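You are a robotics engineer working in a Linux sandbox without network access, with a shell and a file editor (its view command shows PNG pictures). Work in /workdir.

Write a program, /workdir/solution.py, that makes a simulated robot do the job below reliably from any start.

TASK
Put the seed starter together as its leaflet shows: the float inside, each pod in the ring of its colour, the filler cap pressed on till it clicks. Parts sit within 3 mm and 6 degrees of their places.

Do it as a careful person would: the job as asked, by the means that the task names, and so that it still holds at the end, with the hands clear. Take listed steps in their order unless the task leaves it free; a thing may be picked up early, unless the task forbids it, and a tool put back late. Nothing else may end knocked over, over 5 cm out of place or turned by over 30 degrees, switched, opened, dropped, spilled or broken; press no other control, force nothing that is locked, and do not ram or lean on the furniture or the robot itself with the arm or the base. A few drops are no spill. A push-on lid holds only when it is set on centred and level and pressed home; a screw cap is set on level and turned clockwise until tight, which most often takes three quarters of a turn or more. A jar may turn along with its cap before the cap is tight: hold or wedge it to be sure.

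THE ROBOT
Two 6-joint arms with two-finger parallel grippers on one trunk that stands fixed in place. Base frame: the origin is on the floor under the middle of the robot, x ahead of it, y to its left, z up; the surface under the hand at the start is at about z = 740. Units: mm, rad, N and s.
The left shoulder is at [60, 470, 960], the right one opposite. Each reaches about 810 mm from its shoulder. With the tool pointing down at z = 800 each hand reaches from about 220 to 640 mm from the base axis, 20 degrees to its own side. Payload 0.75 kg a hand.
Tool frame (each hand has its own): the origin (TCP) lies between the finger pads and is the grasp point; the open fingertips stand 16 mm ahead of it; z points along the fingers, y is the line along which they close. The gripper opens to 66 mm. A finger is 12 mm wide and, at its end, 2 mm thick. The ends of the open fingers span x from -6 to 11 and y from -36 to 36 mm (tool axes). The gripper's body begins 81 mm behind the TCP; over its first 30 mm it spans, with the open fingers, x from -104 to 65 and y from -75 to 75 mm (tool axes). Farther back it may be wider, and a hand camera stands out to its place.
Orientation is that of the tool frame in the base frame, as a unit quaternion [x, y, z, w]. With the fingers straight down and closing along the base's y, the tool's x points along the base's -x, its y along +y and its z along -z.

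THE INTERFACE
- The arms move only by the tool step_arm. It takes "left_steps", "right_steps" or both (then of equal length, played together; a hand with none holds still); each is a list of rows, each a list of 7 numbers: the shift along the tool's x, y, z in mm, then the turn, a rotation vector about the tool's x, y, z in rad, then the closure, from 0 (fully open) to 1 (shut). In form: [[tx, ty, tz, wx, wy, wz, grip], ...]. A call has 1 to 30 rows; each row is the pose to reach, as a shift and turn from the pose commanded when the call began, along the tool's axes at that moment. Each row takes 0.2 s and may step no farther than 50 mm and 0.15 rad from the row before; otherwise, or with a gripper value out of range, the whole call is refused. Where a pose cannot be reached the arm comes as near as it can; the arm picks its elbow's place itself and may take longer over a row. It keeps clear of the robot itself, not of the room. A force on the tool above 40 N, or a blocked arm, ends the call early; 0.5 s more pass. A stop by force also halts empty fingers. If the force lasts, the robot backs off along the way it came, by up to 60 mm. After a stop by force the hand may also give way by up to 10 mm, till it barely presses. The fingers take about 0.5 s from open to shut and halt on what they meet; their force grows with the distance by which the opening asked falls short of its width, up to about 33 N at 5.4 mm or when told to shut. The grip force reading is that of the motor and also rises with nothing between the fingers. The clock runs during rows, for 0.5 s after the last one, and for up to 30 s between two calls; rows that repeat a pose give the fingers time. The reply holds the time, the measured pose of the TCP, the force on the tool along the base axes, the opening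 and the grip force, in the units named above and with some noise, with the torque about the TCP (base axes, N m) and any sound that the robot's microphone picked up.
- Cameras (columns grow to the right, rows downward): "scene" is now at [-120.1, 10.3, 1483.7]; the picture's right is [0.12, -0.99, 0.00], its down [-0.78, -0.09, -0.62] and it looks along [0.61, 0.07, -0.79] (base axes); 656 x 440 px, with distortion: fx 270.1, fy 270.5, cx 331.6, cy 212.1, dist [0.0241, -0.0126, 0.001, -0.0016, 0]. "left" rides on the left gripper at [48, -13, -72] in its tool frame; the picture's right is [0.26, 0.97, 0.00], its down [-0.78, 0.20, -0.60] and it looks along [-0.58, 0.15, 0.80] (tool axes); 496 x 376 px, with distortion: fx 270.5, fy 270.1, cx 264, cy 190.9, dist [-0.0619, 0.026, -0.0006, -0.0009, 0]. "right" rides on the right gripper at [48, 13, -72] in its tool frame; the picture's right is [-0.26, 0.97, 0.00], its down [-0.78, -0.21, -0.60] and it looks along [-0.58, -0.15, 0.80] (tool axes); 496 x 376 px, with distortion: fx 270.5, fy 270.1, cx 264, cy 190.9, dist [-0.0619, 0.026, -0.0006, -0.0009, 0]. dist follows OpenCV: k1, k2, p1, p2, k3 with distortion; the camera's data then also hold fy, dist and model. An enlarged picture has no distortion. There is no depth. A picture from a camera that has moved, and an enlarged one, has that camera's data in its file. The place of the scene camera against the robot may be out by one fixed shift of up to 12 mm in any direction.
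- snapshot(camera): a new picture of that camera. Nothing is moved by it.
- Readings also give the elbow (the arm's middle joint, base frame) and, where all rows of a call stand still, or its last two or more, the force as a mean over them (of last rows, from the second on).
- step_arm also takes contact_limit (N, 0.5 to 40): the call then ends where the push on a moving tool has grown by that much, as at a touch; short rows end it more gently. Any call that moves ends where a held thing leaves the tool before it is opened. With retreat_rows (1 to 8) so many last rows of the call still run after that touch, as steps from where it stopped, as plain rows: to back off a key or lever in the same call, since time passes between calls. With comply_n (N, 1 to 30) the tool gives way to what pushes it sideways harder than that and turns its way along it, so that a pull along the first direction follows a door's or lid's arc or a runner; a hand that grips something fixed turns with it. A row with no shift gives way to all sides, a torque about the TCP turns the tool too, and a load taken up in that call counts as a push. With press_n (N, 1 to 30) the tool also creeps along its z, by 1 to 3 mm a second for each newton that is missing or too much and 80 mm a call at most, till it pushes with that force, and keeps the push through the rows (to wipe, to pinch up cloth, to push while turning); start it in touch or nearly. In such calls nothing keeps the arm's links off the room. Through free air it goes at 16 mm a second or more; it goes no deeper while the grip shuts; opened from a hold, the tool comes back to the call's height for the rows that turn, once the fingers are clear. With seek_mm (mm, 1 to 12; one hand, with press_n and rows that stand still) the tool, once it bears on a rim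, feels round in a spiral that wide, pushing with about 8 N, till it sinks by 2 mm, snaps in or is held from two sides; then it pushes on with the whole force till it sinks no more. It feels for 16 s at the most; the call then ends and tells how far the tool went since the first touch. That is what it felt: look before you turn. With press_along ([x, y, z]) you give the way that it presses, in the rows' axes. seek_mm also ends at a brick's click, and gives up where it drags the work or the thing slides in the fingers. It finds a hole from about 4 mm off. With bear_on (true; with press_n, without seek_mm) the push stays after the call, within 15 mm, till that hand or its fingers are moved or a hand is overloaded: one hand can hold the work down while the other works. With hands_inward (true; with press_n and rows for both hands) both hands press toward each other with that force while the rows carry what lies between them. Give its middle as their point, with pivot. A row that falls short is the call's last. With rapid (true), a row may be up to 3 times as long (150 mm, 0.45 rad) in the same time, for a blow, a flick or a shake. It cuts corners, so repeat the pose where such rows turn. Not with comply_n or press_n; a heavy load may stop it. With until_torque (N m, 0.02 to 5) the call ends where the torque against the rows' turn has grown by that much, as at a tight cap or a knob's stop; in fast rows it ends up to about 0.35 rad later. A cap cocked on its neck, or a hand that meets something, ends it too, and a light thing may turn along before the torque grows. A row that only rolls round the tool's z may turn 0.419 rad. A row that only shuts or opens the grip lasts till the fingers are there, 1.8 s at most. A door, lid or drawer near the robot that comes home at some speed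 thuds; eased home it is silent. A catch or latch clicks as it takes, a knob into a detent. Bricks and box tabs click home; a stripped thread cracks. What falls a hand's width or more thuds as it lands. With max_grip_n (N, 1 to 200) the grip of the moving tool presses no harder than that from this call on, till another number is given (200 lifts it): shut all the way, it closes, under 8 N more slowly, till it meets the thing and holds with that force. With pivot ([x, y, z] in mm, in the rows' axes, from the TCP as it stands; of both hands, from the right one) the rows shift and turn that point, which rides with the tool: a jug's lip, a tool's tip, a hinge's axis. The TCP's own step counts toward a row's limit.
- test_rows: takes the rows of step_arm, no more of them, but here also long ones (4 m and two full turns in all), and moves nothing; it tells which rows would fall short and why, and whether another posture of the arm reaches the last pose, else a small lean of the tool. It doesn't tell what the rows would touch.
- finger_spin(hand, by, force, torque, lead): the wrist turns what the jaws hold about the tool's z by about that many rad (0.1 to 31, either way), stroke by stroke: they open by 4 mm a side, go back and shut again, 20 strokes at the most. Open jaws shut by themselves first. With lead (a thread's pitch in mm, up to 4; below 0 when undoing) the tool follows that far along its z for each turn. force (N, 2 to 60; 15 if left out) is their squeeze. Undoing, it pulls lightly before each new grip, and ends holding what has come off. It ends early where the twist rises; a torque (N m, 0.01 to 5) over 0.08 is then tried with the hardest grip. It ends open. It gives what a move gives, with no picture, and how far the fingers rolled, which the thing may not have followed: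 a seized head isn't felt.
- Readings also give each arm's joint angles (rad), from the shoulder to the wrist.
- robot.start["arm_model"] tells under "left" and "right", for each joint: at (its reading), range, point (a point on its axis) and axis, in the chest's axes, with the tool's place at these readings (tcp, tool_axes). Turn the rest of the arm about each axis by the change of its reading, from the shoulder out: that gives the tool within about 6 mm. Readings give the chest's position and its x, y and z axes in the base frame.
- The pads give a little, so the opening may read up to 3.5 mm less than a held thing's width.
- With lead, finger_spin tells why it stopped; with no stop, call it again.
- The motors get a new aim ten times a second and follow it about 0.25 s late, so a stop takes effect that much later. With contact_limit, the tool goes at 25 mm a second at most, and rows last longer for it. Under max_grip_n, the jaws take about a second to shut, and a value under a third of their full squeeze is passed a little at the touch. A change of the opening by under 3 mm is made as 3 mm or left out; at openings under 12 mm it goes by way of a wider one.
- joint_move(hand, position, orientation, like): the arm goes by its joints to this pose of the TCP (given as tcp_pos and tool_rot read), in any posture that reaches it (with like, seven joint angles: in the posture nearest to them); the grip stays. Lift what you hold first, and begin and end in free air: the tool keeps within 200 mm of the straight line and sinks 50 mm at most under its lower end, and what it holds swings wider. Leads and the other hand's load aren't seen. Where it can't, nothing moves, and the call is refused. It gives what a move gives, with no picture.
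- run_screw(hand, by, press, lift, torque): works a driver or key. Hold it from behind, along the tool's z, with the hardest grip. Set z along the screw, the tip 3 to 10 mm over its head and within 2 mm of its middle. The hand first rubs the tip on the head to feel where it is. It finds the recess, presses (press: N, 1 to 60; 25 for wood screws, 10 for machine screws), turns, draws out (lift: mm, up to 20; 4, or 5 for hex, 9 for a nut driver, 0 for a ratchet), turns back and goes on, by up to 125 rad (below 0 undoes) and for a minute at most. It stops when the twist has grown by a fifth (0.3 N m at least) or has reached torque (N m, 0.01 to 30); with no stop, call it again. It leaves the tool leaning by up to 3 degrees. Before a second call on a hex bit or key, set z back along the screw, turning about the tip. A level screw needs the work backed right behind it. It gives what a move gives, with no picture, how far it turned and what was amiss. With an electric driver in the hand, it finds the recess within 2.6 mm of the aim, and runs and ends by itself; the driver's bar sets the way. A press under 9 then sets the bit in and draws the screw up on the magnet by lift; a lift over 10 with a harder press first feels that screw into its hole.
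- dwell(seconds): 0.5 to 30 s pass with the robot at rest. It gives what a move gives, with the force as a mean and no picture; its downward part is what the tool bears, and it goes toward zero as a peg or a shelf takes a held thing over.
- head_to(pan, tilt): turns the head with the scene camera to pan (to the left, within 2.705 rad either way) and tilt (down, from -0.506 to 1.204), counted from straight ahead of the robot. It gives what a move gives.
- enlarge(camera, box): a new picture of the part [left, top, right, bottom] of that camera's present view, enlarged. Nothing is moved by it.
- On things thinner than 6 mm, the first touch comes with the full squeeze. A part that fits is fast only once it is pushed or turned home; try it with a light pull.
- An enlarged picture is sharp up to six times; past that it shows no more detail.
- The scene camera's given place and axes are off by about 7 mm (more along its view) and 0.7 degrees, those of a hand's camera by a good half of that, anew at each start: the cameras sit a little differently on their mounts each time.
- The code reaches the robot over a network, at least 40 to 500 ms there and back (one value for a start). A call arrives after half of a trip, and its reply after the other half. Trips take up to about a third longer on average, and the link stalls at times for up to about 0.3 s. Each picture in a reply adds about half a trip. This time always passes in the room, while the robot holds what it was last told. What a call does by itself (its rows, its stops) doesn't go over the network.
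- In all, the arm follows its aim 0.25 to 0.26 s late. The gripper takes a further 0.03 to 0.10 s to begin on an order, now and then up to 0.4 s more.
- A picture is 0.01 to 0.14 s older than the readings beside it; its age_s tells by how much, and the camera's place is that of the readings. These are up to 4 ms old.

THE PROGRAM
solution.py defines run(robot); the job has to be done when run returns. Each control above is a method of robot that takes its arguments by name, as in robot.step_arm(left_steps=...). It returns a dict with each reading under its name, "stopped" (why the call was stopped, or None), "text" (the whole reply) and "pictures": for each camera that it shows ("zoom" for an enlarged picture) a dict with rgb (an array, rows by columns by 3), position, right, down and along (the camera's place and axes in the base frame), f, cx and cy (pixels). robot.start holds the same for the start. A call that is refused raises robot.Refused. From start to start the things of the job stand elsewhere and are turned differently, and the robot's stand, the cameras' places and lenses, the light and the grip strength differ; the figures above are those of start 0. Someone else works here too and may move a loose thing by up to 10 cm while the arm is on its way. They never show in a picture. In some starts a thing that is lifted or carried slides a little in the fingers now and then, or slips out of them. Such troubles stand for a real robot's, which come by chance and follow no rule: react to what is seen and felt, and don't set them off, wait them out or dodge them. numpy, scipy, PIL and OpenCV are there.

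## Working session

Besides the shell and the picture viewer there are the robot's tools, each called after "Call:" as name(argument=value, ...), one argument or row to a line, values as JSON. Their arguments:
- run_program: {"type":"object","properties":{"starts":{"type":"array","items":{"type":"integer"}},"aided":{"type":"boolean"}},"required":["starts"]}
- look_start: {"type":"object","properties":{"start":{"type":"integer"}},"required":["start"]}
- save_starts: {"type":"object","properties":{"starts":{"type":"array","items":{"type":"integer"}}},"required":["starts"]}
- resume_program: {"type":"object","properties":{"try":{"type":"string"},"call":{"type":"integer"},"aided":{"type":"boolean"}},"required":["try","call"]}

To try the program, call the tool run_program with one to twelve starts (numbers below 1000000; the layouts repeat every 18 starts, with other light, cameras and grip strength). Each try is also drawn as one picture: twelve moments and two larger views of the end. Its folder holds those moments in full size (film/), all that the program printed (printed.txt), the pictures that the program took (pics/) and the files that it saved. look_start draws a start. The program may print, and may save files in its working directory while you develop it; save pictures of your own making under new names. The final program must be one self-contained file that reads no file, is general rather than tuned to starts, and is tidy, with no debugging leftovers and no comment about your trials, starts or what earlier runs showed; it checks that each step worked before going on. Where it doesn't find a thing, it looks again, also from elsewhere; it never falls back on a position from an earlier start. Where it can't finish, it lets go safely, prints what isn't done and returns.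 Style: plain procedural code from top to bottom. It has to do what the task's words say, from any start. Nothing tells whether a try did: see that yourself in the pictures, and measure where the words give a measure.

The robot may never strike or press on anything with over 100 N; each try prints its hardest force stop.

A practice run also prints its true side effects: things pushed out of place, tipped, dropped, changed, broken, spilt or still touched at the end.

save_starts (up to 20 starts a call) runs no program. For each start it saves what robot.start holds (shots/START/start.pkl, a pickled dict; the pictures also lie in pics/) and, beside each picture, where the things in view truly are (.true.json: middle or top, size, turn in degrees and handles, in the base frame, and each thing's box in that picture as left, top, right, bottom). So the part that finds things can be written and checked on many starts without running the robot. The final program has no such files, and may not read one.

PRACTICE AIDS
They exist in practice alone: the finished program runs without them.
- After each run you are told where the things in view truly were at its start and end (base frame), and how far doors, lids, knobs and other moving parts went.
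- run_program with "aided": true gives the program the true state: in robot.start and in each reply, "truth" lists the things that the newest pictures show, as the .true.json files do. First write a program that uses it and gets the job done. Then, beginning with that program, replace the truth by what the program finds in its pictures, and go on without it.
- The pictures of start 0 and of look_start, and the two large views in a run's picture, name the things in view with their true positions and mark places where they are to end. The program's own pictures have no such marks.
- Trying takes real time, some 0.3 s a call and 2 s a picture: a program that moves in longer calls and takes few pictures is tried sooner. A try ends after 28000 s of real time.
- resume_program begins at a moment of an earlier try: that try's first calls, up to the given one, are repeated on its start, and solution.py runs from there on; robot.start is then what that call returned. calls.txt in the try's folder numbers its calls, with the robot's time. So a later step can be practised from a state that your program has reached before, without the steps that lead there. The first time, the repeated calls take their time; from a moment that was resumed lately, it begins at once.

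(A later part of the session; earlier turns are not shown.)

```bash
cd /workdir && sed -n 420,900p solution.py
```

```text
def crossed(points, ways, things):
    """Which rays from the points, along the ways given with their lengths, pass through the things."""
    lengths, ways = np.linalg.norm(ways, axis=1), unit(ways)
    blocked = np.zeros(len(points), bool)
    for shape, T in things if len(points) else []:
        for part in [part for part in shape if part["hides"]]:
            back = inv(T @ part["frame"])
            start, way = apply(back, points), ways @ back[:3, :3].T
            ends = (part["box"][:, None] - start) / np.where(np.abs(way) < 1e-9, 1e-9, way)
            first = np.maximum(ends.min(axis=0).max(axis=1), 3.5)
            last = np.minimum(ends.max(axis=0).min(axis=1), lengths)
            hit = np.flatnonzero((last > first) & ~blocked)
            if len(hit):
                count = int(min((last - first)[hit].max() / 1.2, 150)) + 2
                t = first[hit, None] + (last - first)[hit, None] * np.linspace(0, 1, count)
                probes = start[hit, None] + t[..., None] * way[hit, None]
                depth = inside(part, probes.reshape(-1, 3)).reshape(len(hit), count)
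                blocked[hit] = depth.any(axis=1)
    return blocked


# ---------------------------------------------------------------- pictures

GAMMA = 1.6
WIDE = (8, 5, 3, 2, 1.5, 1, 1)  # how many pixels off the edges may be, round by round
FAINT = ("pale", "faint")  # edges that many a light leaves unseen; they count less


def make_view(picture):
    """A picture with its camera's pose as given."""
    u, _, v = np.linalg.svd(np.array([picture["right"], picture["down"], picture["along"]], float).T)
    return dict(image=cv2.GaussianBlur(picture["rgb"].astype(np.float32), (0, 0), 0.7),
                T=pose(picture["position"], u @ v), f=np.array([picture["f"], picture.get("fy", picture["f"])]),
                centre=np.array([picture["cx"], picture["cy"]]), dist=picture.get("dist", [0] * 5), cover=None)


def to_pixels(view, points):
    """Pixels of points given in the camera's frame."""
    x, y = (points[..., :2] / np.maximum(points[..., 2:], 1)).T
    k1, k2, p1, p2 = view["dist"][:4]
    r = np.minimum(x * x + y * y, 2.5)
    gain = 1 + k1 * r + k2 * r * r
    return np.array([x * gain + 2 * p1 * x * y + p2 * (r + 2 * x * x),
                     y * gain + 2 * p2 * x * y + p1 * (r + 2 * y * y)]).T * view["f"] + view["centre"]


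def project(view, points):
    return to_pixels(view, apply(inv(view["T"]), points))


def on_plane(view, pixel, z):
    """Where the ray through a pixel meets the level z."""
    target = np.r_[(np.asarray(pixel) - view["centre"]) / view["f"], 1] * 100
    ray = target.copy()
    for _ in range(4):
        ray[:2] -= (to_pixels(view, ray) - pixel) / view["f"] * 100
    ray = view["T"][:3, :3] @ ray
    return view["T"][:3, 3] + ray * (z - view["T"][2, 3]) / ray[2]


def sample(image, pixels):
    flat = pixels.reshape(len(pixels), -1, 2).astype(np.float32)
    got = cv2.remap(image, flat[..., 0], flat[..., 1], cv2.INTER_LINEAR, borderMode=cv2.BORDER_REPLICATE)
    return got.reshape(pixels.shape[:-1] + image.shape[2:])


def likeness(rgb, colour):
    """How much pixels look like a colour; a clear edge is a step of about 1."""
    r, g, b = np.moveaxis(rgb, -1, 0) / (rgb.max(axis=-1) + 15)
    if colour == "red":
        value = (r - g - 1.3 * np.abs(g - b)) / 0.45
    elif colour == "yellow":
        value = (g - b - 1.1 * np.maximum(r - g, 1.5 * (g - r)) - 0.05) / 0.22
    elif colour == "blue":
        value = (b - np.maximum(g, r) - 0.02) / 0.18
    elif colour == "teal":
        value = (np.minimum(g, b) - r - 1.5 * np.maximum(b - g, 0) - 0.03) / 0.3
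    elif colour == "orange":
        value = np.minimum((r - g - 0.2) / 0.22, (g - b - 0.04) / 0.1)
    elif colour == "pale":
        return np.minimum(g - r, 0.05) / 0.3 + np.log(rgb[..., 1] + 15) / 1.5
    else:
        value = np.log(rgb.mean(axis=-1) + 15) / 0.7
        return -value if colour == "dark" else value
    return np.clip(value, 0, 1)


def edges_in_view(view, group, T, others=(), pitch=4.0):
    """The unhidden edge points of a group [(shape, pose), ...] that stands at T, in the group's frame, with
    their tangents, outward ways and colours."""
    eye, to_camera = apply(inv(T), view["T"][:3, 3]), inv(view["T"]) @ T
    height, width = view["image"].shape[:2]
    found = [(np.zeros((0, 3)),) * 3 + (np.zeros(0, "U8"),)]
    for shape, place in group:
        for part in shape:
            frame = place @ part["frame"]
            middle = apply(to_camera @ frame, part["box"].mean(axis=0))
            size = norm(np.ptp(part["box"], axis=0)) / 2
            off = np.abs(to_pixels(view, middle) - (width / 2, height / 2)) - (width / 2, height / 2)
            if middle[2] < -size or (middle[2] > size and off.max() > 1.5 * size * view["f"][0] / (middle[2] - size)):
                continue
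            spacing = pitch * max(norm(middle), 50) / view["f"][0]
            if part["fine"] and spacing > 0.8 * pitch:
                continue
            pieces = [(apply(frame, points), tangents @ frame[:3, :3].T, outs @ frame[:3, :3].T,
                       np.full(len(points), colour, "U8"), np.full(len(points), is_rim and colour != "any"))
                      for points, tangents, outs, colour, is_rim in solid_edges(part, apply(inv(frame), eye), spacing)]
            if pieces:
                points, tangents, outs, colours, rims = [np.concatenate(column) for column in zip(*pieces)]
                beside = (points + 0.6 * unit(outs))[rims]
                rims[rims] = crossed(beside, beside - eye, [(shape, place)])
                found.append((points[~rims], tangents[~rims], outs[~rims], colours[~rims]))
    points, tangents, outs, colours = [np.concatenate(column) for column in zip(*found)]
    local = apply(to_camera, points)
    pixels = to_pixels(view, local)
    keep = (local[:, 2] > 20) & np.all((pixels > 4) & (pixels < (width - 5, height - 5)), axis=1)
    if view["cover"] is not None:
        keep[keep] = view["cover"][pixels[keep, 1].astype(int), pixels[keep, 0].astype(int)] == 0
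    beside = (points + 0.6 * unit(outs))[keep]
    keep[keep] = ~crossed(beside, eye - beside, [*group, *[(shape, inv(T) @ place) for shape, place in others]])
    return points[keep], tangents[keep], outs[keep], colours[keep]


def edge_pixels(view, T, edges):
    """Pixels and outward picture normals of edge points."""
    points, tangents, outs, _ = edges
    relative = inv(view["T"]) @ T
    pixels, ahead, out = [to_pixels(view, apply(relative, points + d)) for d in (0, 0.2 * tangents, 0.2 * outs)]
    normals = unit(ahead - pixels)[:, ::-1] * (1, -1)
    return pixels, normals * np.where(np.sum(normals * (out - pixels), axis=1) < 0, -1, 1)[:, None]


def contrast(inner, outer, colours):
    """How much the colours on two sides look like the expected edge, from 0 to 1."""
    change = np.linalg.norm(inner - outer, axis=-1) / (0.2 * (inner + outer).mean(axis=-1) + 12)
    strength = change / (change + 0.6)
    for colour in set(colours) - {"any"}:
        pick = colours == colour
        drop = likeness(inner[pick], colour) - likeness(outer[pick], colour)
        strength[pick] *= np.clip(drop * 3, 0, 1)
    return strength


def best_shift(view, T, edges, reach):
    """The shift in the picture, up to reach pixels, that lays the edges best on what is seen."""
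    pick = np.unique(np.linspace(0, len(edges[0]) - 1, 160).astype(int))
    edges = [column[pick] for column in edges]
    pixels, normals = edge_pixels(view, T, edges)
    best = np.zeros(2)
    while True:
        pace = max(reach / 12, 1.0)
        grid = np.arange(-reach, reach + 0.01, pace)
        shifts = best + np.stack(np.meshgrid(grid, grid), axis=-1).reshape(-1, 2)
        image = cv2.GaussianBlur(view["image"], (0, 0), pace / 2) if pace > 1.5 else view["image"]
        places, side = pixels[:, None] + shifts, normals[:, None] * max(1.3, 0.8 * pace)
        score = contrast(sample(image, places - side), sample(image, places + side), edges[3]).mean(axis=0)
        best = shifts[np.argmax(score * (1 - 0.1 * np.sum((shifts - best) ** 2, axis=1) / reach ** 2))]
        if pace <= 2:
            return best
        reach = 1.5 * pace


def match_edges(view, pixels, normals, colours, spread):
    """For each edge point the offset along its normal to the likeliest seen edge, and that edge's strength."""
    steps = np.arange(-np.ceil(2.5 * spread) - 3, np.ceil(2.5 * spread) + 3.1, 0.5)
    along = normals[:, ::-1] * (1, -1)
    line = pixels[:, None] + steps[:, None] * normals[:, None]
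    rgb = sum(sample(view["image"], line + k * along[:, None]) for k in (-1.3, 0, 1.3)) / 3
    linear = (rgb / 255) ** GAMMA
    slope = np.linalg.norm(linear[:, 2:] - linear[:, :-2], axis=-1)
    left, middle, right = slope[:, 1:-3], slope[:, 2:-2], slope[:, 3:-1]
    strength = contrast(rgb[:, :-6], rgb[:, 6:], colours) * ((middle >= left) & (middle > right))
    offsets = steps[3:-3] + 0.25 * (right - left) / np.maximum(2 * middle - left - right, 1e-6)
    best = np.arange(len(pixels)), np.argmax(strength * np.exp(-0.5 * (steps[3:-3] / (1.5 * spread)) ** 2), axis=1)
    return np.clip(offsets[best], steps[0], steps[-1]), strength[best]


def edge_terms(view, T, edges, spread):
    """Offsets of the seen edges, their strength, and how a step of the thing's pose moves them."""
    pixels, normals = edge_pixels(view, T, edges)
    offsets, strength = match_edges(view, pixels, normals, edges[3], spread)
    world = apply(T, edges[0])
    slope = np.stack([np.sum((project(view, world + 0.1 * e) - pixels) * normals, axis=1) / 0.1 for e in np.eye(3)], 1)
    return offsets, strength, np.c_[slope, np.cross(world - T[:3, 3], slope)]


def belief_of(sigma, frame, centre):
    """The weight of a step about centre, for a pose that is sure to sigma (3 x mm, 3 x degrees) in a frame."""
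    effect = np.eye(6)
    effect[:3, 3:] = np.cross(np.eye(3), frame[:3, 3] - centre[:3, 3]).T
    effect = np.kron(np.eye(2), frame[:3, :3].T) @ effect / (np.array(sigma, float) * DEGREES)[:, None]
    return effect.T @ effect


def adjust(sights, centre, beliefs, steps, spreads):
    """Finds the steps about centre, one for each belief, that lay all sights on their edges at once.

    A sight is (view, group in centre's frame, things in the way, sign of each step for that group, and how many
    pixels off its edges may be).
    Gives the steps, their joint weight, and for each sight the share and count of agreeing edge points."""
    belief = sure = block_diag(*beliefs)
    steps = np.array(steps, float)
    for turn, spread in enumerate(spreads):
        poses = [nudged(centre, np.dot(signs, steps)) for *_, signs, _ in sights]
        if turn in (0, 2):
            edges = [edges_in_view(view, group, T, others) for (view, group, others, *_), T in zip(sights, poses)]
        terms = []
        for (view, *_, signs, widest), T, seen in zip(sights, poses, edges):
            reach = min(spread, widest)
            offsets, strength, moves = edge_terms(view, T, seen, reach) if len(seen[0]) > 3 else \
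                (np.zeros(0), np.zeros(0), np.zeros((0, 6)))
            worth = np.where(np.isin(seen[3][:len(offsets)], FAINT), 0.3, 1)
            terms.append((offsets, strength, np.kron(signs, moves), np.full(len(offsets), reach), worth))
        offsets, strength, moves, reach, _ = [np.concatenate(column) for column in zip(*terms)]
        trust = np.concatenate([worth * 120 / max(worth.sum(), 60) for *_, worth in terms])
        step = np.zeros(steps.size)
        for _ in range(4):
            w = trust * np.minimum(strength / 0.4, 1) ** 2 / (1 + ((offsets - moves @ step) / (0.8 * reach)) ** 2) ** 2
            sure = moves.T @ (moves * w[:, None]) + belief
            step = np.linalg.solve(sure, moves.T @ (w * offsets) - belief @ steps.ravel())
        steps += step.reshape(-1, 6)
    scores = []
    for offsets, strength, moves, reach, worth in terms:
        agree = (np.abs(offsets - moves @ step) < 1.2 * reach) * np.minimum(2 * (strength / 0.4) ** 2, 1)
        part = agree * worth / max(worth.sum(), 1)
        scores.append(dict(share=part.sum(), count=int(agree.sum()), strength=part @ strength, visible=len(agree)))
    return steps, sure, scores


def fit(view, group, T, sigma, others=(), search=0.0, spreads=(4, 2.5, 1.5, 1, 1)):
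    """Lays a group on its edges in a view. sigma (3 x mm, 3 x degrees) is how sure its pose is beforehand,
    search how far off (mm) it may be. Gives the pose, and the share and count of agreeing edge points."""
    belief, step = belief_of(sigma, pose(T[:3, 3]), T), np.zeros(6)
    edges = edges_in_view(view, group, T, others) if search else [()]
    if len(edges[0]) > 11:
        world = apply(T, edges[0])
        shift = best_shift(view, T, edges, search * view["f"][0] / norm(world.mean(axis=0) - view["T"][:3, 3]))
        pixels = project(view, world)
        moves = np.stack([(project(view, apply(nudged(T, 1e-3 * e), edges[0])) - pixels).ravel() * 1e3
                          for e in np.eye(6)], axis=1) / np.sqrt(len(pixels))
        wanted = np.tile(shift, len(pixels)) / np.sqrt(len(pixels))
        step = np.linalg.solve(moves.T @ moves + belief, moves.T @ wanted)
    steps, sure, scores = adjust([(view, group, others, [1], np.inf)], T, [belief], [step], spreads)
    return dict(scores[0], T=nudged(T, steps[0]), sure=sure)


def weight_of(found):
    """How much speaks for a fit."""
    return found["strength"] * found["visible"] ** 0.5 if found else 0


def fit_from_afar(view, group, T, sigma, others, search):
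    """As a fit from afar may catch the wrong one of two edges, it is made again with a short reach."""
    far = fit(view, group, T, sigma, others, search, WIDE)
    near = [fit(view, group, start, sigma, others, search, WIDE[2:]) for start in (T, far["T"]) if far["share"] < 0.85]
    return max([far, *near], key=weight_of)


# ---------------------------------------------------------------- the parts (origin under the middle, x to the back)

TABLE = 740.0
COLOURS = ("red", "yellow", "blue")
RINGS = [(x, y) for x in (42, -42) for y in (103, 37, -29)]
TRAY_HOLES = dict(pod=[(x, y, 7) for x in (34, -34) for y in (95, 27, -41)], post=[(19.5, -105, 4)])


def block(x, half, z, corner, bevel, rim=None, lines=None, hides=True):
    """A box with rounded upright corners and bevelled edges."""
    profile = [(0, z[0]), (corner - bevel, z[0]), (corner, z[0] + bevel), (corner, z[1] - bevel),
               (corner - bevel, z[1]), (0, z[1])]
    return solid(profile, (x, 0, 0), (half[0] - corner, half[1] - corner), rim, lines, hides=hides)


def dark_patch(x, half, z):
    return solid([(0.2, z), (0.01, z)], (x, 0, 0.05), half, lines={1: ("light", 1)}, hides=False)


def shape_of(kind, colour=None, seated=False):
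    if kind == "tank":
        wall = [(0, 0), (8.5, 0), (8.5, 84.5), (8, 85), (5.5, 85), (5.5, 4), (0, 4)]
        ledge = [(0, 70), (0.1, 70), (0.1, 75.3), (0, 75.3)]
        guide = [(15.2, 4), (19.6, 4), (19.6, 23.6), (15.2, 23.6), (15.2, 4)]
        return [solid(wall, core=(76.5, 136.5), lines={3: ("light", -1), 4: ("faint", 1)}),
                solid([(0, -0.7), (8.5, -0.7), (8.5, 80)], core=(76.5, 136.5), rim="any", hides=False),
                *[solid(ledge, (x, 0, 0), (2.9, 132), lines={2: ("faint", -1)}) for x in (-79, 79)],
                solid(guide, (40, -100, 0), lines={2: ("light", -1), 3: ("light", 1)}),
                block(104, (19.5, 23.5), (0, 74.5), 3, 0.5, lines={4: ("light", -1)}),
                dark_patch(104, (8.7, 11.5), 74.5)]
    if kind == "deck":
        rings = [solid([(26.4, 6), (21.4, 6)], (x, y, 0.25), lines={0: (c, -1), 1: not seated and (c, 1)}, hides=False)
                 for (x, y), c in zip(RINGS, colour or ["light"] * 6)]
        return [block(0, (80, 140), (0, 6), 6, 0.6, None if seated else "dark"), block(0, (6, 25), (6, 28), 2, 1),
                solid([(12, 6), (15.7, 6), (15.7, 16.6), (12, 16.6), (12, 6)], (-36, -100, 0))] + rings
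    if kind == "lamp":
        return [block(0, (25.2, 120), (0, 21), 5.5, 1.8), block(55, (40, 14), (2.5, 21), 5.5, 1.8, "light"),
                solid([(0, 0), (3.7, 0), (5.5, 1.8), (5.5, 10)], core=(19.7, 114.5), rim="any", hides=False),
                solid([(5.5, 10), (5.5, 19.2), (3.7, 21), (0, 21)], core=(19.7, 114.5), rim="light", hides=False),
                block(104, (17.3, 18.2), (0, 26), 5.5, 0.8, "light"), dark_patch(0, (6.1, 100.3), 21),
                dark_patch(104, (5.2, 8.2), 26)]
    if kind == "tray":
        return [block(0, (60.3, 130.3), (0, 24), 10, 0.8, lines={4: ("any", -1)})]
    if kind == "post":
        tenon = [(0, 180), (1.55, 180), (1.55, 203), (0.05, 206), (0, 206)]
        return [block(0, (8, 11), (0, 180), 0.3, 0.1, "any", {3: ("any", 1)}),
                solid(tenon, core=(3.5, 6.5), rim="any", lines={2: ("any", 1), 3: ("any", 1)})]
    if kind == "pod":  # once it is seated, its outline is lost against the ring
        body = [(0, 0), (14.2, 0), (18.7, 45.6), (22, 45.6), (22, 59), (18.2, 59), (18.2, 63), (16.5, 66), (15, 66), (0, 66)]
        return [solid(body, rim=None if seated else colour, lines={8: ("light" if seated else colour, 1)}),
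                solid(body, lines={4: ("any", 1), 7: ("any", 1)}, hides=False, fine=True)]
    if kind == "dome":  # the outline of its dark band is lost against a pod
        band = [(0, 0), (21.4, 0), (21.4, 2.7), (0, 2.7)]
        return [solid([(0, 2.7), (21.4, 2.7), (21.4, 21), (14, 30), (0, 30)], rim="pale"),
                solid(band, rim=None if seated else "any", lines={2: ("dark", 1)}, fine=True)]
    if kind == "cap":
        body = [(0, 0), (20.1, 0), (20.1, 15.2), (18.4, 18), (0, 18)]
        return [solid(body, rim="teal"), solid(body, lines={2: ("any", 1), 3: ("any", 1)}, hides=False, fine=True)]
    return [solid([(0, 0), (12.5, 0), (14, 1.5), (14, 25), (12.8, 26.5), (6, 26.5), (6, 94), (3, 100), (0, 100)],
                  rim="orange")]


# Rough bodies for keeping clear: (x, y, half length in x, in y, corner radius, bottom, top).
BULK = {
    "tank": [(0, 0, 85, 145, 8, 0, 4), (40, -100, 20, 20, 20, 4, 24), (104, 0, 20, 24, 3, 0, 75),
             *[(x, 0, 3, 145, 0, 4, 85) for x in (-82, 82)], *[(0, y, 85, 3, 0, 4, 85) for y in (-142, 142)]],
    "deck": [(0, 0, 80, 140, 6, 0, 6), (0, 0, 6, 25, 2, 6, 28), (-36, -100, 16, 16, 16, 6, 17)],
    "lamp": [(0, 0, 25, 120, 5, 0, 21), (55, 0, 40, 14, 5, 2, 21), (104, 0, 18, 18, 5, 0, 26)],
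    "tray": [(0, 0, 60, 130, 10, 0, 24)],
    "post": [(0, 0, 8, 11, 0, 0, 206)],
    "pod": [(0, 0, 15, 15, 15, 0, 77), (0, 0, 18, 18, 18, 25, 64), (0, 0, 22, 22, 22, 46, 59)],
    "dome": [(0, 0, 21.5, 21.5, 21.5, 0, 21), (0, 0, 16, 16, 16, 0, 31)],
    "cap": [(0, 0, 20, 20, 20, 0, 18)],
    "float": [(0, 0, 14, 14, 14, 0, 27), (0, 0, 6, 6, 6, 0, 100)],
}
TOPS = dict(tank=(4, 85), deck=(6,), tray=(24,), lamp=(21,))  # the levels on which a part may land
# How a part may lie after a fall: tipped and rolled (degrees), and how high its origin is then.
FALLS = dict(pod=[(80, 0, 14)], float=[(96, 0, 16.5)], dome=[(90, 0, 21.4), (180, 0, 30)], cap=[(90, 0, 20)],
             post=[(90, 0, 8), (90, 90, 11)])


def finger_edges(gap):
    """The edges of both fingers that their camera sees, in the tool's frame."""
    edges = []
    for side in (-1, 1):
        front, back, root, knuckle = np.array([(9.3, 0.5, 17.7), (-0.85, 0, 17.1), (-20.2, 5.3, -36.6),
                                               (17.5, 18.9, -24.5)]) * (1, side, 1) + (0, side * gap / 2, 0)
        edges += [wire(front, back, (0, -side, 1), "dark"), wire(back, root, (-1, -side, 0), "dark"),
                  wire(front, knuckle, (1, side, 1), "dark")]
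    return edges


def gripper_pieces(gap):
    """Corners of the convex pieces of a gripper in the tool's frame: two fingers, then the body."""
    finger = np.array([(10, 0, 17.7), (-1.5, 0, 17.7), (10, 2.5, 16), (-1.5, 2.5, 16), (-25, 6, -50), (-22, 26, -50),
                       (20, 24, -35), (15, 6, -37), (24, 26, -47), (24, 7, -56), (24, 28, -56)], float)
    fingers = [finger * (1, side, 1) + (0, side * gap / 2, 0) for side in (-1, 1)]
    box = np.array([(x, y, z) for x in (0, 1) for y in (0, 1) for z in (0, 1)])
    return fingers + [low + box * np.subtract(high, low) for low, high in
                      [((-28, -gap / 2 - 30, -85), (28, gap / 2 + 30, -50)), ((-104, -75, -111), (65, 75, -81)),
                       ((30, -28, -100), (68, 28, -64)), ((-45, -45, -230), (45, 45, -111))]]


# ---------------------------------------------------------------- taking pictures

SCENE = {}


def cover_arms(view, own=None):
    """Marks what the grippers and arms hide."""
    cover = np.zeros(view["image"].shape[:2], np.uint8)
    cube = np.array([(x, y, z) for x in (-1, 1) for y in (-1, 1) for z in (-1, 1)])
    for hand in HANDS:
        held = ARM[hand]["held"]
        gap = ARM[hand]["how"]["width"] if held else ARM[hand]["gap"]
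        pieces = [apply(tool(hand), piece) for piece in gripper_pieces(gap)[:2 if hand == own else None]]
        if own is None:
            q = ARM[hand]["q"]
            links = [SHOULDER[hand], SHOULDER[hand] + rz(q[0]) @ ry(q[1]) @ UPPER_ARM, apply(tool(hand), (0, 0, -HAND))]
            pieces += [np.vstack([a + 35 * cube, b + 35 * cube]) for a, b in zip(links, links[1:])]
        for piece in pieces:
            local = apply(inv(view["T"]), piece)
            if local[:, 2].min() > 3:
                pixels = to_pixels(view, local)
                cv2.fillConvexPoly(cover, cv2.convexHull(np.round(pixels).astype(np.int32)), 1)
    view["cover"] = cv2.dilate(cover, np.ones((7, 7), np.uint8))
    return view


def scene_box(robot, centre, width):
    """An enlarged picture of the scene camera, round a pixel of its whole picture."""
    size = np.array(SCENE["whole"]["image"].shape[1::-1])
    half = size * np.clip(width / size[0], 1 / 6, 1) / 2
    centre = np.clip(centre, half, size - half)
    box = [int(value) for value in (*(centre - half), *(centre + half))]
    view = make_view(robot.enlarge(camera="scene", box=box)["pictures"]["zoom"])
    view["T"] = SCENE["fix"] @ view["T"]
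    return cover_arms(view)


def zoom(robot, point, span=300):
    """An enlarged picture of the scene camera, span mm wide, round a point."""
    whole = SCENE["whole"]
    return scene_box(robot, project(whole, point), span * whole["f"][0] / apply(inv(whole["T"]), point)[2])


def flattened(views):
    """Pictures from one eye, redrawn as one picture of the table, as if the camera looked straight down."""
    eye = views[0]["T"][:3, 3]
    x, y = np.meshgrid(980 - np.arange(840.0), 680 - np.arange(1360.0), indexing="ij")
    ground = np.stack([x, y, np.full(x.shape, TABLE)], axis=-1).reshape(-1, 3)
    image, hidden, best = np.zeros(x.shape + (3,), np.float32), np.ones(x.shape, np.uint8), np.zeros(x.shape)
    for view in views:
        pixels = project(view, ground).reshape(x.shape + (2,))
        margin = np.minimum(pixels, np.array(view["image"].shape[1::-1]) - 1 - pixels).min(axis=-1)
        better = margin > best
        image[better] = sample(view["image"], pixels)[better]
        hidden[better] = sample(view["cover"], pixels)[better]
        best = np.maximum(best, margin)
    return dict(T=pose(eye, [[0, -1, 0], [-1, 0, 0], [0, 0, -1]]), f=np.full(2, eye[2] - TABLE), dist=[0] * 5,
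                centre=np.array([680 - eye[1], 980 - eye[0]]), image=image, cover=hidden)


def overview(robot):
    """The whole table, from six enlarged pictures of the scene camera."""
    corners = project(SCENE["whole"], [(190, 560, TABLE), (190, -560, TABLE), (980, 0, TABLE)])
    low, size = corners.min(axis=0), np.ptp(corners, axis=0)
    return flattened([scene_box(robot, low + size * (column / 6, row), 0.36 * size[0])
                      for row in (0.26, 0.74) for column in (1, 3, 5)])


def hand_view(robot, hand):
    view = make_view(robot.snapshot(camera=hand)["pictures"][hand])
    view["T"] = tool(hand) @ ARM[hand]["mount"]
    return cover_arms(view, hand)


def find_mount(robot, hand):
    """Finds how the hand's camera sits on the gripper, from the edges of the open fingers. The lightest of all
    pictures so far is kept for each pixel, so that only the fingers stay dark."""
    view = make_view(robot.snapshot(camera=hand)["pictures"][hand])
    view["image"] = ARM[hand]["backdrop"] = np.maximum(view["image"], ARM[hand]["backdrop"])
    view["T"] = inv(ARM[hand]["read"]) @ view["T"]
    fingers = [(finger_edges(ARM[hand]["gap"]), pose())]
    edges = edges_in_view(view, fingers, pose(), pitch=10)
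    _, normals = edge_pixels(view, pose(), edges)
    shifts = np.stack(np.meshgrid(*[np.arange(-16, 17, 2.0)] * 3), axis=-1).reshape(-1, 1, 3)
    pixels = project(view, (edges[0] + shifts).reshape(-1, 3)).reshape(len(shifts), -1, 2)
    light = np.clip(cv2.GaussianBlur(view["image"].max(axis=-1), (0, 0), 1.5), 30, 130) / 100
    score = (sample(light, pixels + 4 * normals) - sample(light, pixels - 4 * normals)).mean(axis=1)
    best = max((fit(view, fingers, pose(shift[0]), [5, 5, 5, 0.4, 0.4, 0.4], spreads=(6, 4, 3, 2, 1, 1))
                for shift in shifts[np.argsort(-score)[:8]]), key=lambda found: found["share"])
    ARM[hand]["mount"] = inv(best["T"]) @ view["T"]
    return best["share"] > 0.95


def go_to_joints(robot, hand, stations):
    """Goes through the given joint angles at travelling speed."""
    stations = np.array([ARM[hand]["q"], *stations])
    fine = np.vstack([np.linspace(a, b, 12)[:-1] for a, b in zip(stations, stations[1:])] + [stations[-1]])
    tips = np.array([forward(hand, q)[:3, 3] for q in fine])
    rows = np.maximum(np.linalg.norm(np.diff(tips, axis=0), axis=1) / 34,
                      np.abs(np.diff(fine, axis=0) / [1, 1, 1, 1.3, 1.3, 1.3]).max(axis=1) / 0.075)
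    rows = np.r_[0, np.cumsum(rows + 1e-6)]
    marks = eased(int(rows[-1]) + 2) * rows[-1]
    follow(robot, hand, np.stack([np.interp(marks, rows, column) for column in fine.T], axis=1))


def get_ready(robot, hand):
    """Opens a hand, takes its arm aside and gets to know its camera."""
    set_jaws(robot, hand, 66)
    find_mount(robot, hand)
    for turn in (0, 0.3, 0.6):
        go_to_joints(robot, hand, [PARK - (turn * np.sign(SHOULDER[hand][1]), 0, 0, 0, 0, 0)])
        if find_mount(robot, hand):
            break
    ARM[hand]["ready"] = True


# ---------------------------------------------------------------- where the things are
```

```bash
cd /workdir && sed -n 900,1380p solution.py
```

```text
THINGS = []
KIT = [("tank", None), ("deck", None), ("lamp", None), ("tray", None), ("post", None), ("float", None), ("cap", None),
       *[("pod", colour) for colour in COLOURS * 2], *[("dome", None)] * 6]
ROUND = ("float", "cap", "pod", "dome")
SEEN = dict(tank=0.5, deck=0.55, lamp=0.55, tray=0.7, post=0.68, float=0.55, cap=0.55, pod=0.5, dome=0.55)
STANDING = [10, 10, 0.7, 0.4, 0.4, 4]
FALLEN = ([8, 8, 2, 1, 1, 10], [8, 8, 5, 8, 8, 10])  # resting as guessed, or else propped on something
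AREA = ((200, 780), (-560, 560))
EIGHT_WAYS = np.arange(8) * np.pi / 4


def one(kind):
    return next(thing for thing in THINGS if thing["kind"] == kind)


def name_of(thing):
    return f"{thing['colour']} pod" if thing["kind"] == "pod" else thing["kind"]


def known(*but):
    return [thing for thing in THINGS if thing["T"] is not None and not any(thing is other for other in but)]


def shapes(things, frame=np.eye(4)):
    return [(thing["shape"], inv(frame) @ thing["T"]) for thing in things]


def joined(group):
    """One shape of several."""
    return [dict(piece, frame=T @ piece["frame"]) for shape, T in group for piece in shape]


def load_of(base):
    """A thing with all that sits in or on it."""
    return [base] + [part for thing in THINGS if thing["on"] is base for part in load_of(thing)]


def assembly():
    return load_of(one("tank"))


def places(thing):
    """The free places of a part in the seed starter: (the thing that takes it, its pose there)."""
    kind, tank, deck, post = thing["kind"], one("tank"), one("deck"), one("post")
    spots = []
    if kind in ("float", "deck", "post"):
        spots = [(tank, {"float": (40, -100, 8), "deck": (0, 0, 77), "post": (104, 0, 40)}[kind])]
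    elif kind == "cap" and deck["on"]:
        spots = [(deck, (-36, -100, 6.3))]
    elif kind == "pod" and deck["on"]:
        spots = [(deck, (x, y, -39.6)) for (x, y), colour in zip(RINGS, deck["colour"]) if colour == thing["colour"]]
    elif kind == "dome":
        spots = [(pod, (0, 0, 59)) for pod in known() if pod["kind"] == "pod" and pod["on"]]
    elif kind == "lamp" and post["on"]:
        spots = [(post, (-104, 0, 180))]
    spots = [(base, base["T"] @ pose(spot)) for base, spot in spots]
    taken = [other["T"][:3, 3] for other in known(thing) if other["kind"] == kind]
    return [(base, T) for base, T in spots if all(norm(T[:3, 3] - p) > 20 for p in taken)]


def distance(points, things):
    """The least distance of points from the rough bodies of things."""
    least = np.inf
    for thing in things:
        x, y, z = apply(inv(thing["T"]), points).T
        for cx, cy, hx, hy, r, low, high in BULK[thing["kind"]]:
            dx, dy = np.abs(x - cx) - hx + r, np.abs(y - cy) - hy + r
            side = np.hypot(np.maximum(dx, 0), np.maximum(dy, 0)) + np.minimum(np.maximum(dx, dy), 0) - r
            up = np.maximum(low - z, z - high)
            least = min(least, np.where((side > 0) & (up > 0), np.hypot(side, up), np.maximum(side, up)).min())
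    return least


@cache
def skin(kind):
    """Points all over the rough body of a kind of thing."""
    points = []
    for x, y, hx, hy, r, low, high in BULK[kind]:
        base, way = outline(np.array([hx - r, hy - r], float), r, 12)
        for z in np.linspace(low, high, int((high - low) / 15) + 2):
            points += [np.c_[base + way * r + (x, y), np.full(len(way), z)], [(x, y, z)]]
        grid = np.mgrid[-1:1:(hx // 10 + 1) * 1j, -1:1:(hy // 10 + 1) * 1j].reshape(2, -1).T
        points.append(np.c_[grid * (hx - r, hy - r) + (x, y), np.full(len(grid), low)])
    return np.vstack(points)


def edge_maps(view, colour):
    """Two maps at a third of the size that tell the direction of edges of a colour."""
    if colour not in view.setdefault("maps", {}):
        small = cv2.resize(view["image"], None, fx=1 / 3, fy=1 / 3, interpolation=cv2.INTER_AREA)
        value = np.log(small + 15) / 0.4 if colour == "any" else likeness(small, colour)[..., None]
        gy, gx = np.gradient(np.atleast_3d(cv2.GaussianBlur(value.astype(np.float32), (0, 0), 0.9)), axis=(0, 1))
        size = (np.sqrt(np.mean(gx * gx + gy * gy, axis=-1)) + 0.05) / view.get("news", 1)
        if colour == "any":
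            view["maps"][colour] = [np.mean(m, axis=-1) / size ** 2 for m in (gx * gx - gy * gy, 2 * gx * gy)]
        else:
            view["maps"][colour] = [-g[..., 0] / size for g in (gx, gy)]
    return view["maps"][colour]


def likely_poses(view, shape, attitudes, cell, area):
    """Searches a flattened picture for a shape in the given attitudes (poses over the origin), cell by cell of
    an area. Gives (score, pose) for each likely pose."""
    found = []
    blank = dict(view, cover=None)
    counts = [max(1, round((high - low) / cell)) for low, high in area]
    half = np.array([(high - low) / count / 2 for (low, high), count in zip(area, counts)])
    for index in np.ndindex(*counts):
        middle = np.array(area)[:, 0] + (2 * np.array(index) + 1) * half
        for attitude in attitudes:
            T = shifted(attitude, (*middle, 0))
            edges = edges_in_view(blank, [(shape, pose())], T)
            if len(edges[0]) < 12:
                continue
            pixels, normals = edge_pixels(view, T, edges)
            level = apply(T, edges[0])[:, 2].mean()
            scale = view["f"][0] / (view["T"][2, 3] - level) / 3
            reach = (half[::-1] * scale).astype(int) + 2
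            spots = np.round((pixels - 1) / 3).astype(int)
            low, high = spots.min(axis=0), spots.max(axis=0) + 1
            score = 0
            for colour in set(edges[3]):
                pick = edges[3] == colour
                nx, ny = normals[pick].T
                weights = (nx * nx - ny * ny, 2 * nx * ny) if colour == "any" else (nx, ny)
                for image, weight in zip(edge_maps(view, colour), weights):
                    stamp = np.zeros((high - low)[::-1], np.float32)
                    np.add.at(stamp, tuple((spots[pick] - low).T[::-1]), weight / len(spots))
                    patch = cv2.getRectSubPix(image, tuple(map(int, high - low + 2 * reach)),
                                              tuple(map(float, (low + high - 1) / 2)))
                    score = score + cv2.matchTemplate(patch, stamp, cv2.TM_CCORR)
            for row, column in np.argwhere((score >= cv2.dilate(score, np.ones((9, 9)))) & (score > 0.15)):
                found.append((score[row, column] * len(spots) ** 0.5,
                              shifted(T, np.r_[reach[::-1] - (row, column), 0] / scale)))
    return found


def ranked(options):
    return [option for _, option in sorted(options, key=lambda pair: -pair[0])]


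def in_sight(view, points, things):
    """The pixels of points, and which of them are in the picture and not hidden."""
    pixels, cover = project(view, points), view["cover"]
    clear = np.all((pixels > 0) & (pixels < np.array(cover.shape[::-1]) - 1), axis=1)
    clear[clear] = cover[pixels[clear, 1].astype(int), pixels[clear, 0].astype(int)] == 0
    return pixels, clear & ~crossed(points, view["T"][:3, 3] - points, shapes(things))


def milkiness(view, dome, T):
    """The share of a dome's inside that is as colourless as it should be; not a number if too little of it shows."""
    points = apply(T, [rz(turn) @ (r, 0, z) for r, z in ((12, 10), (11, 20), (5, 16)) for turn in EIGHT_WAYS])
    pixels, clear = in_sight(view, points, known(dome))
    clear &= ~crossed(points, points - view["T"][:3, 3], shapes([o for o in known(dome) if o["kind"] == "dome"]))
    if clear.sum() < 10:
        return np.nan
    rgb = sample(view["image"], pixels[clear, None])[:, 0]
    rgb = rgb / (rgb.max(axis=1, keepdims=True) + 15)
    return np.mean((rgb[:, 1] - rgb[:, 0] > -0.055) & (np.ptp(rgb, axis=1) < 0.25))


def fit_thing(view, thing, T, sigmas, search=0.0):
    """Fits one thing, and tells whether the fit is good. Of two sigmas, the second must give a clearly better fit."""
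    group, others, found = [(thing["shape"], pose())], shapes(known(thing)), None
    for sigma in np.atleast_2d(sigmas):
        new = fit_from_afar(view, group, T, sigma, others, search) if search else fit(view, group, T, sigma, others)
        if not found or weight_of(new) > 1.15 * weight_of(found):
            found = dict(new, sigma=sigma)
    found["good"] = found["share"] > SEEN[thing["kind"]] and found["count"] > 10 \
        and (thing["kind"] != "dome" or milkiness(view, thing, found["T"]) > 0.6)
    if found["good"] and "news" in view:
        pixels = project(view, apply(found["T"], edges_in_view(view, group, found["T"], others)[0]))
        found["news"] = sample(view["news"], (pixels[:, None] - 1) / 3).mean() if len(pixels) else 0
        found["strength"] *= found["news"]
    return found


def middle_of(kind, T):
    return apply(T, skin(kind).mean(axis=0))


def hidden(view, thing, T):
    """The share of a thing at T that other things would hide."""
    points = apply(T, skin(thing["kind"]))
    return crossed(points, view["T"][:3, 3] - points, shapes(known(thing))).mean()


def vacant(view, thing, T, within):
    """Whether a thing can be at T: no other fills that room, but for those that it sits within, and none of its
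    own kind shows at that place of the picture."""
    kind, eye = thing["kind"], view["T"][:3, 3]
    ray = unit(middle_of(kind, T) - eye)
    return distance(apply(T, skin(kind)), known(thing, *within)) > -9 and all(
        norm(np.cross(middle_of(kind, other["T"]) - eye, ray)) > 14 for other in known(thing) if other["kind"] == kind)


def unlike(kind, T, poses):
    """Whether a pose differs from all the given ones; for a round thing, by more than a turn about its axis."""
    poses = [other @ pose(R=rz(yaw_of(inv(other) @ T))) if kind in ROUND else other for other in poses]
    return all(norm(difference(T, other) / DEGREES) > 9 for other in poses)


def best_fit(view, thing, guesses, sigma, search, tries=6, within=()):
    """The best good fit of a thing, or None, from the first few guesses that are vacant."""
    kind, results, tried = thing["kind"], [], []
    for T in guesses:
        if len(tried) == tries:
            break
        if unlike(kind, T, tried) and vacant(view, thing, T, within):
            tried.append(T)
            found = fit_thing(view, thing, T, sigma, search)
            if found["good"] and unlike(kind, found["T"], thing["disproved"]) \
                    and vacant(view, thing, found["T"], within):
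                results.append(found)
                if found["share"] > 0.85 and tries < 10:
                    break
    return max(results, key=weight_of, default=None)


def read_rings(view):
    """Reads the colours of the deck's rings."""
    deck = one("deck")
    turn = np.linspace(0, 2 * np.pi, 40)
    circles = np.array([np.c_[x + 24 * np.cos(turn), y + 24 * np.sin(turn), np.full(40, 6)] for x, y in RINGS])
    rgb = sample(view["image"], project(view, apply(deck["T"], circles.reshape(-1, 3))).reshape(6, 40, 2))
    votes = np.array([likeness(rgb, colour).mean(axis=1) for colour in COLOURS * 2])
    deck["colour"] = [COLOURS[k % 3] for k in linear_sum_assignment(-votes.T)[1]]
    deck["shape"] = shape_of("deck", deck["colour"], bool(deck["on"]))


def level_scene(robot, things):
    """Corrects the scene camera's given pose, so that things which stand on the table come out level on it."""
    eye = SCENE["whole"]["T"][:3, 3]
    sure, pull = np.diag(1 / (np.array([7, 7, 8, 0.7, 0.7, 0.7]) * DEGREES) ** 2), np.zeros(6)
    for thing in things:
        view = zoom(robot, thing["T"][:3, 3] + (0, 0, 30), 380)
        found = fit_thing(view, thing, thing["T"], [9, 9, 9, 1, 1, 2], 6)
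        if found["good"]:
            thing["T"] = found["T"]
            effect = np.eye(6)
            effect[:3, 3:] = np.cross(np.eye(3), found["T"][:3, 3] - eye).T
            level = pose((*found["T"][:2, 3], TABLE), rz(yaw_of(found["T"])))
            weight = effect[2:5].T @ np.linalg.inv(np.linalg.inv(found["sure"])[2:5, 2:5])
            sure += weight @ effect[2:5]
            pull += weight @ difference(level, found["T"])[2:5]
    step = np.linalg.solve(sure, pull)
    SCENE.update(fix=nudged(pose(eye), step) @ pose(-eye), level=True)
    SCENE["whole"]["T"] = SCENE["fix"] @ SCENE["whole"]["T"]
    for thing in known():
        thing["T"] = SCENE["fix"] @ thing["T"]


def standing(kind, level=TABLE, widest=180):
    turns = np.radians([0] if kind in ROUND else np.arange(-widest, widest, 3))
    return [pose((0, 0, level), rz(turn)) for turn in turns]


def lying(kind, level, turns):
    return [pose((0, 0, level + height), rz(turn) @ ry(np.radians(tip)) @ rz(np.radians(roll)))
            for tip, roll, height in FALLS.get(kind, []) for turn in (turns if tip < 180 else [0])]


def seek_standing(view, thing, area, cell):
    """Looks for a thing in the tray, then upright on the table. A full tray is known by its pods."""
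    kind, tray, looks, found = thing["kind"], one("tray"), thing["shape"], None
    if kind == "tray" and not any(pod["handled"] for pod in THINGS if pod["kind"] == "pod"):
        looks = looks + joined([(shape_of("pod", "any"), pose(hole)) for hole in TRAY_HOLES["pod"]])
    if kind in TRAY_HOLES and tray["T"] is not None:
        holes = [tray["T"] @ pose(hole) for hole in TRAY_HOLES[kind]]
        found = best_fit(view, thing, holes, [3, 3, 1, 1, 1, 1], 4, 6, [tray])
    for widest in [180] if kind in ROUND else [48, 180] if kind != "post" else []:
        if not found:
            guesses = ranked(likely_poses(view, looks, standing(kind, widest=widest), cell, area))
            guesses = (T for T in guesses if distance(apply(T, [(0, 0, 2)]), known(thing)) > 0)
            found = best_fit(view, thing, guesses, STANDING if SCENE["level"] else [10, 10, 10, 1, 1, 4], 5,
                             6 if kind in ROUND else 9)
    return found


def change_between(view, before):
    """How much two flattened pictures from one eye differ, at a third of their size."""
    now, then = [np.log(cv2.resize(v["image"], None, fx=1 / 3, fy=1 / 3, interpolation=cv2.INTER_AREA) + 15)
                 for v in (view, before)]
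    return cv2.dilate(np.abs(now - then - np.median(now - then, axis=(0, 1))).max(axis=-1), np.ones((3, 3)))


def with_news(view, before):
    """A flattened picture with a map, at a third of its size, of how new its edges are: little where they belong to
    known things, or where an earlier picture from the same eye showed them."""
    change = change_between(view, before or view)
    news = np.clip(change / 0.25, 0.2, 1) if before and norm(view["T"] - before["T"]) < 1 else np.ones_like(change)
    for pixel in project(view, edges_in_view(view, shapes(known()), pose(), pitch=2)[0]):
        cv2.circle(news, tuple(map(round, (pixel - 1) / 3)), 1, 0.2, -1)
    return dict(view, maps={}, news=news)


def unchanged(thing, T, change):
    """Whether the head shows the place of a thing at T plainly, with next to no change there."""
    pixels, clear = in_sight(SCENE["overview"], apply(T, skin(thing["kind"])), known(thing))
    return clear.mean() > 0.5 and sample(change, (pixels[clear, None] - 1) / 3).mean() < 0.12


def askew_at(place):
    """Ways in which a part may perch on its seat."""
    return [place @ pose(R=rz(turn)) @ pose((aside, 0, 4), ry(tilt)) @ pose(R=rz(-turn))
            for turn in EIGHT_WAYS for aside, tilt in ((5, -0.2), (16, 0.4))]


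def seek_fallen(view, thing, area, cell):
    """Looks for a part in any way that it may have come to rest: on the table, on other things, or askew at
    its seat."""
    kind, grounds, guesses = thing["kind"], [(TABLE, area)], []
    for other in known(thing, *in_hands()):
        corners = apply(other["T"], skin(other["kind"]))
        grounds += [(other["T"][2, 3] + top, np.c_[corners.min(axis=0), corners.max(axis=0)][:2])
                    for top in TOPS.get(other["kind"], ())]
    turns = np.radians(np.arange(0, 360, 10 if kind in ROUND else 4))
    for level, area in grounds:
        guesses += likely_poses(view, thing["shape"], standing(kind, level) + lying(kind, level, turns), cell, area)
    change = change_between(SCENE["overview"], thing["before"])
    found = best_fit(view, thing, (T for T in ranked(guesses)[:200] if not unchanged(thing, T, change)), FALLEN, 5, 16)
    results = [found if found and found["news"] > 0.45 else None]
    for base, place in places(thing):
        if norm(place[:3, 3] - thing["last"]) < 60:
            results.append(best_fit(view, thing, askew_at(place), FALLEN[1], 5, 16, assembly()))
    found = max(results, key=weight_of)
    if found and hidden(view, thing, found["T"]) > 0.4:
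        thing["last"] = middle_of(kind, found["T"])
        return None
    return found if found and found["count"] > 18 else None


def seek(view, thing, area=AREA):
    """Looks for a thing where it belongs, then standing, then fallen. Tells whether it was found."""
    kind = thing["kind"]
    for base, place in places(thing) if thing["handled"] else []:
        found = best_fit(view, thing, [place], [1.5, 1.5, 1, 1, 1, 1], 0, within=assembly())
        if found and norm(difference(found["T"], place)[:3]) < 3:
            thing.update(T=place, on=base, shape=shape_of(kind, thing["colour"], seated=True))
            return True
    view, cell = with_news(view, thing["before"]), (view["T"][2, 3] - TABLE) / (3 if kind in ROUND else 0.6)
    found, fallen = seek_standing(view, thing, area, cell), None
    doubtful = not found or thing["handled"] and (found["share"] < 0.8 or found["count"] < 20)
    if doubtful and thing["before"] and kind not in ("tank", "tray"):
        fallen = seek_fallen(view, thing, area, cell)
    thing["fallen"] = weight_of(fallen) > 1.1 * weight_of(found)
    found = fallen if thing["fallen"] else found
    if found:
        thing["T"] = found["T"]
    return bool(found)


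def best_attitude(view, thing, tilts, search):
    """The best fit of a fallen part in a close picture, tried from the given tilts off its supposed attitude."""
    kind = thing["kind"]
    middle = pose(middle_of(kind, pose()))
    swings = [tilt * rz(turn)[0] for tilt in np.radians(tilts) for turn in EIGHT_WAYS if kind in ROUND]
    best = fit_thing(view, thing, thing["T"], FALLEN, search)
    if best["share"] < 0.85:
        tilted = [fit_thing(view, thing, thing["T"] @ middle @ pose(R=rot(swing)) @ inv(middle), FALLEN[1], search)
                  for swing in swings]
        best = max([best, *[found for found in tilted if weight_of(found) > 1.15 * weight_of(best)]], key=weight_of)
    return best


def examine(robot, thing):
    """Looks closely at how a fallen part lies."""
    view = zoom(robot, middle_of(thing["kind"], thing["T"]), 300)
    found = best_attitude(view, thing, (25, 50, 90, 130, 170), 6)
    if found["good"] and found["count"] > 40:
        thing["T"] = found["T"]


def forget(thing):
    """Takes it that a thing is no longer where it was."""
    thing.update(last=thing["T"][:3, 3], before=thing["before"] or SCENE["overview"], T=None, on=None, searches=0,
                 disproved=[], shape=shape_of(thing["kind"], thing["colour"]))


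def disprove(thing):
    """Takes it that a thing was seen wrongly, so that it is not found in the same pose again for a while."""
    thing.update(disproved=[*thing["disproved"][-2:], thing["T"]], T=None, misses=0)


def first_survey(robot, pan):
    """Finds the tank and the deck, levels the scene camera by them, and then finds the rest."""
    for thing in THINGS:
        thing["T"] = None
    take_in(robot.head_to(pan=pan, tilt=0.85))
    SCENE.update(whole=make_view(robot.snapshot(camera="scene")["pictures"]["scene"]), fix=pose())
    view = overview(robot)
    if not (seek(view, one("tank")) and seek(view, one("deck"))):
        raise Setback("the tank or the deck is not seen")
    level_scene(robot, known())
    view["T"] = SCENE["fix"] @ view["T"]
    read_rings(view)
    SCENE["overview"] = view
    for thing in THINGS:
        if thing["T"] is None:
            seek(view, thing)


def move_along(things, motion):
    for thing in things:
        thing["T"] = motion @ thing["T"]


def refit_assembly(view, search, margin):
    """Finds the tank, with what is in it, near its last place. It counts as moved if that fits better by a margin."""
    parts, T = assembly(), one("tank")["T"]
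    group, others = shapes(parts, T), shapes(known(*parts))
    found = still = fit(view, group, T, [0.3, 0.3, 0.1, 0.05, 0.05, 0.1], others, spreads=(1,))
    if still["share"] < 0.8:
        moved = fit_from_afar(view, group, T, [10, 10, 0.3, 0.1, 0.1, 4], others, search)
        found = moved if weight_of(moved) > margin * weight_of(still) else still
    if found["share"] > 0.35:
        move_along(parts, found["T"] @ inv(T))
    return found["share"] > 0.35


def seek_assembly(view):
    """Looks all over the table for the tank with what is in it."""
    parts, frame = assembly(), one("tank")["T"]
    group = shapes(parts, frame)
    whole = dict(one("tank"), shape=joined(group), before=SCENE["overview"])
    for part in parts:
        part["T"] = None
    found = seek(view, whole)
    for part, (_, T) in zip(parts, group):
        part["T"] = whole["T"] @ T
    return found


def in_hands():
    return [ARM[hand]["held"] for hand in HANDS if ARM[hand]["held"]]


def check_domes(robot):
    """Looks closely at whether the domes still sit on their pods. One that has jumped up may perch beside its seat."""
    view = zoom(robot, one("tank")["T"][:3, 3] + (0, 0, 100), 440)
    for dome in assembly():
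        if dome["kind"] == "dome":
            middle = middle_of("dome", dome["T"])
            found = fit_thing(view, dome, dome["T"], [2, 2, 0.7, 1, 1, 1])
            if found["share"] < 0.8:
                found = max([found, *[fit_thing(view, dome, T, FALLEN[1]) for T in askew_at(dome["T"])]], key=weight_of)
            aside = norm(np.cross(middle_of("dome", found["T"]) - middle, unit(middle - view["T"][:3, 3])))
            if found["good"] and aside > 6:
                forget(dome)
                dome.update(T=found["T"], fallen=True)


def survey(robot):
    """Checks that everything is where it was, and looks for what is not."""
    view = overview(robot)
    if not refit_assembly(view, 15, 1.05) and not seek_assembly(view):
        raise Setback("the tank is not seen")
    for thing in assembly()[1:]:
        if len(load_of(thing)) == 1 and not (thing["kind"] == "float" and one("deck")["on"]):
            found = fit_thing(view, thing, thing["T"], [1, 1, 0.5, 0.5, 0.5, 1])
            dome = thing["kind"] == "dome"
            if found["share"] < (0.25 if dome else 0.4) and found["visible"] > 20 \
                    or dome and milkiness(view, thing, thing["T"]) < 0.4:
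                forget(thing)
    for thing in known(*assembly(), *in_hands()):
        found = fit_thing(view, thing, thing["T"], [2, 2, 0.5, 0.5, 0.5, 1])
        if found["good"]:
            thing["T"] = found["T"]
        elif found["visible"] > 14 and found["share"] < 0.85 * SEEN[thing["kind"]]:
            forget(thing)
    SCENE["overview"] = view
    for thing in THINGS:
        if thing["T"] is None:
            seek(view, thing)
    if any(thing["kind"] == "dome" for thing in assembly()):
        check_domes(robot)


# ---------------------------------------------------------------- moving clear of things
```

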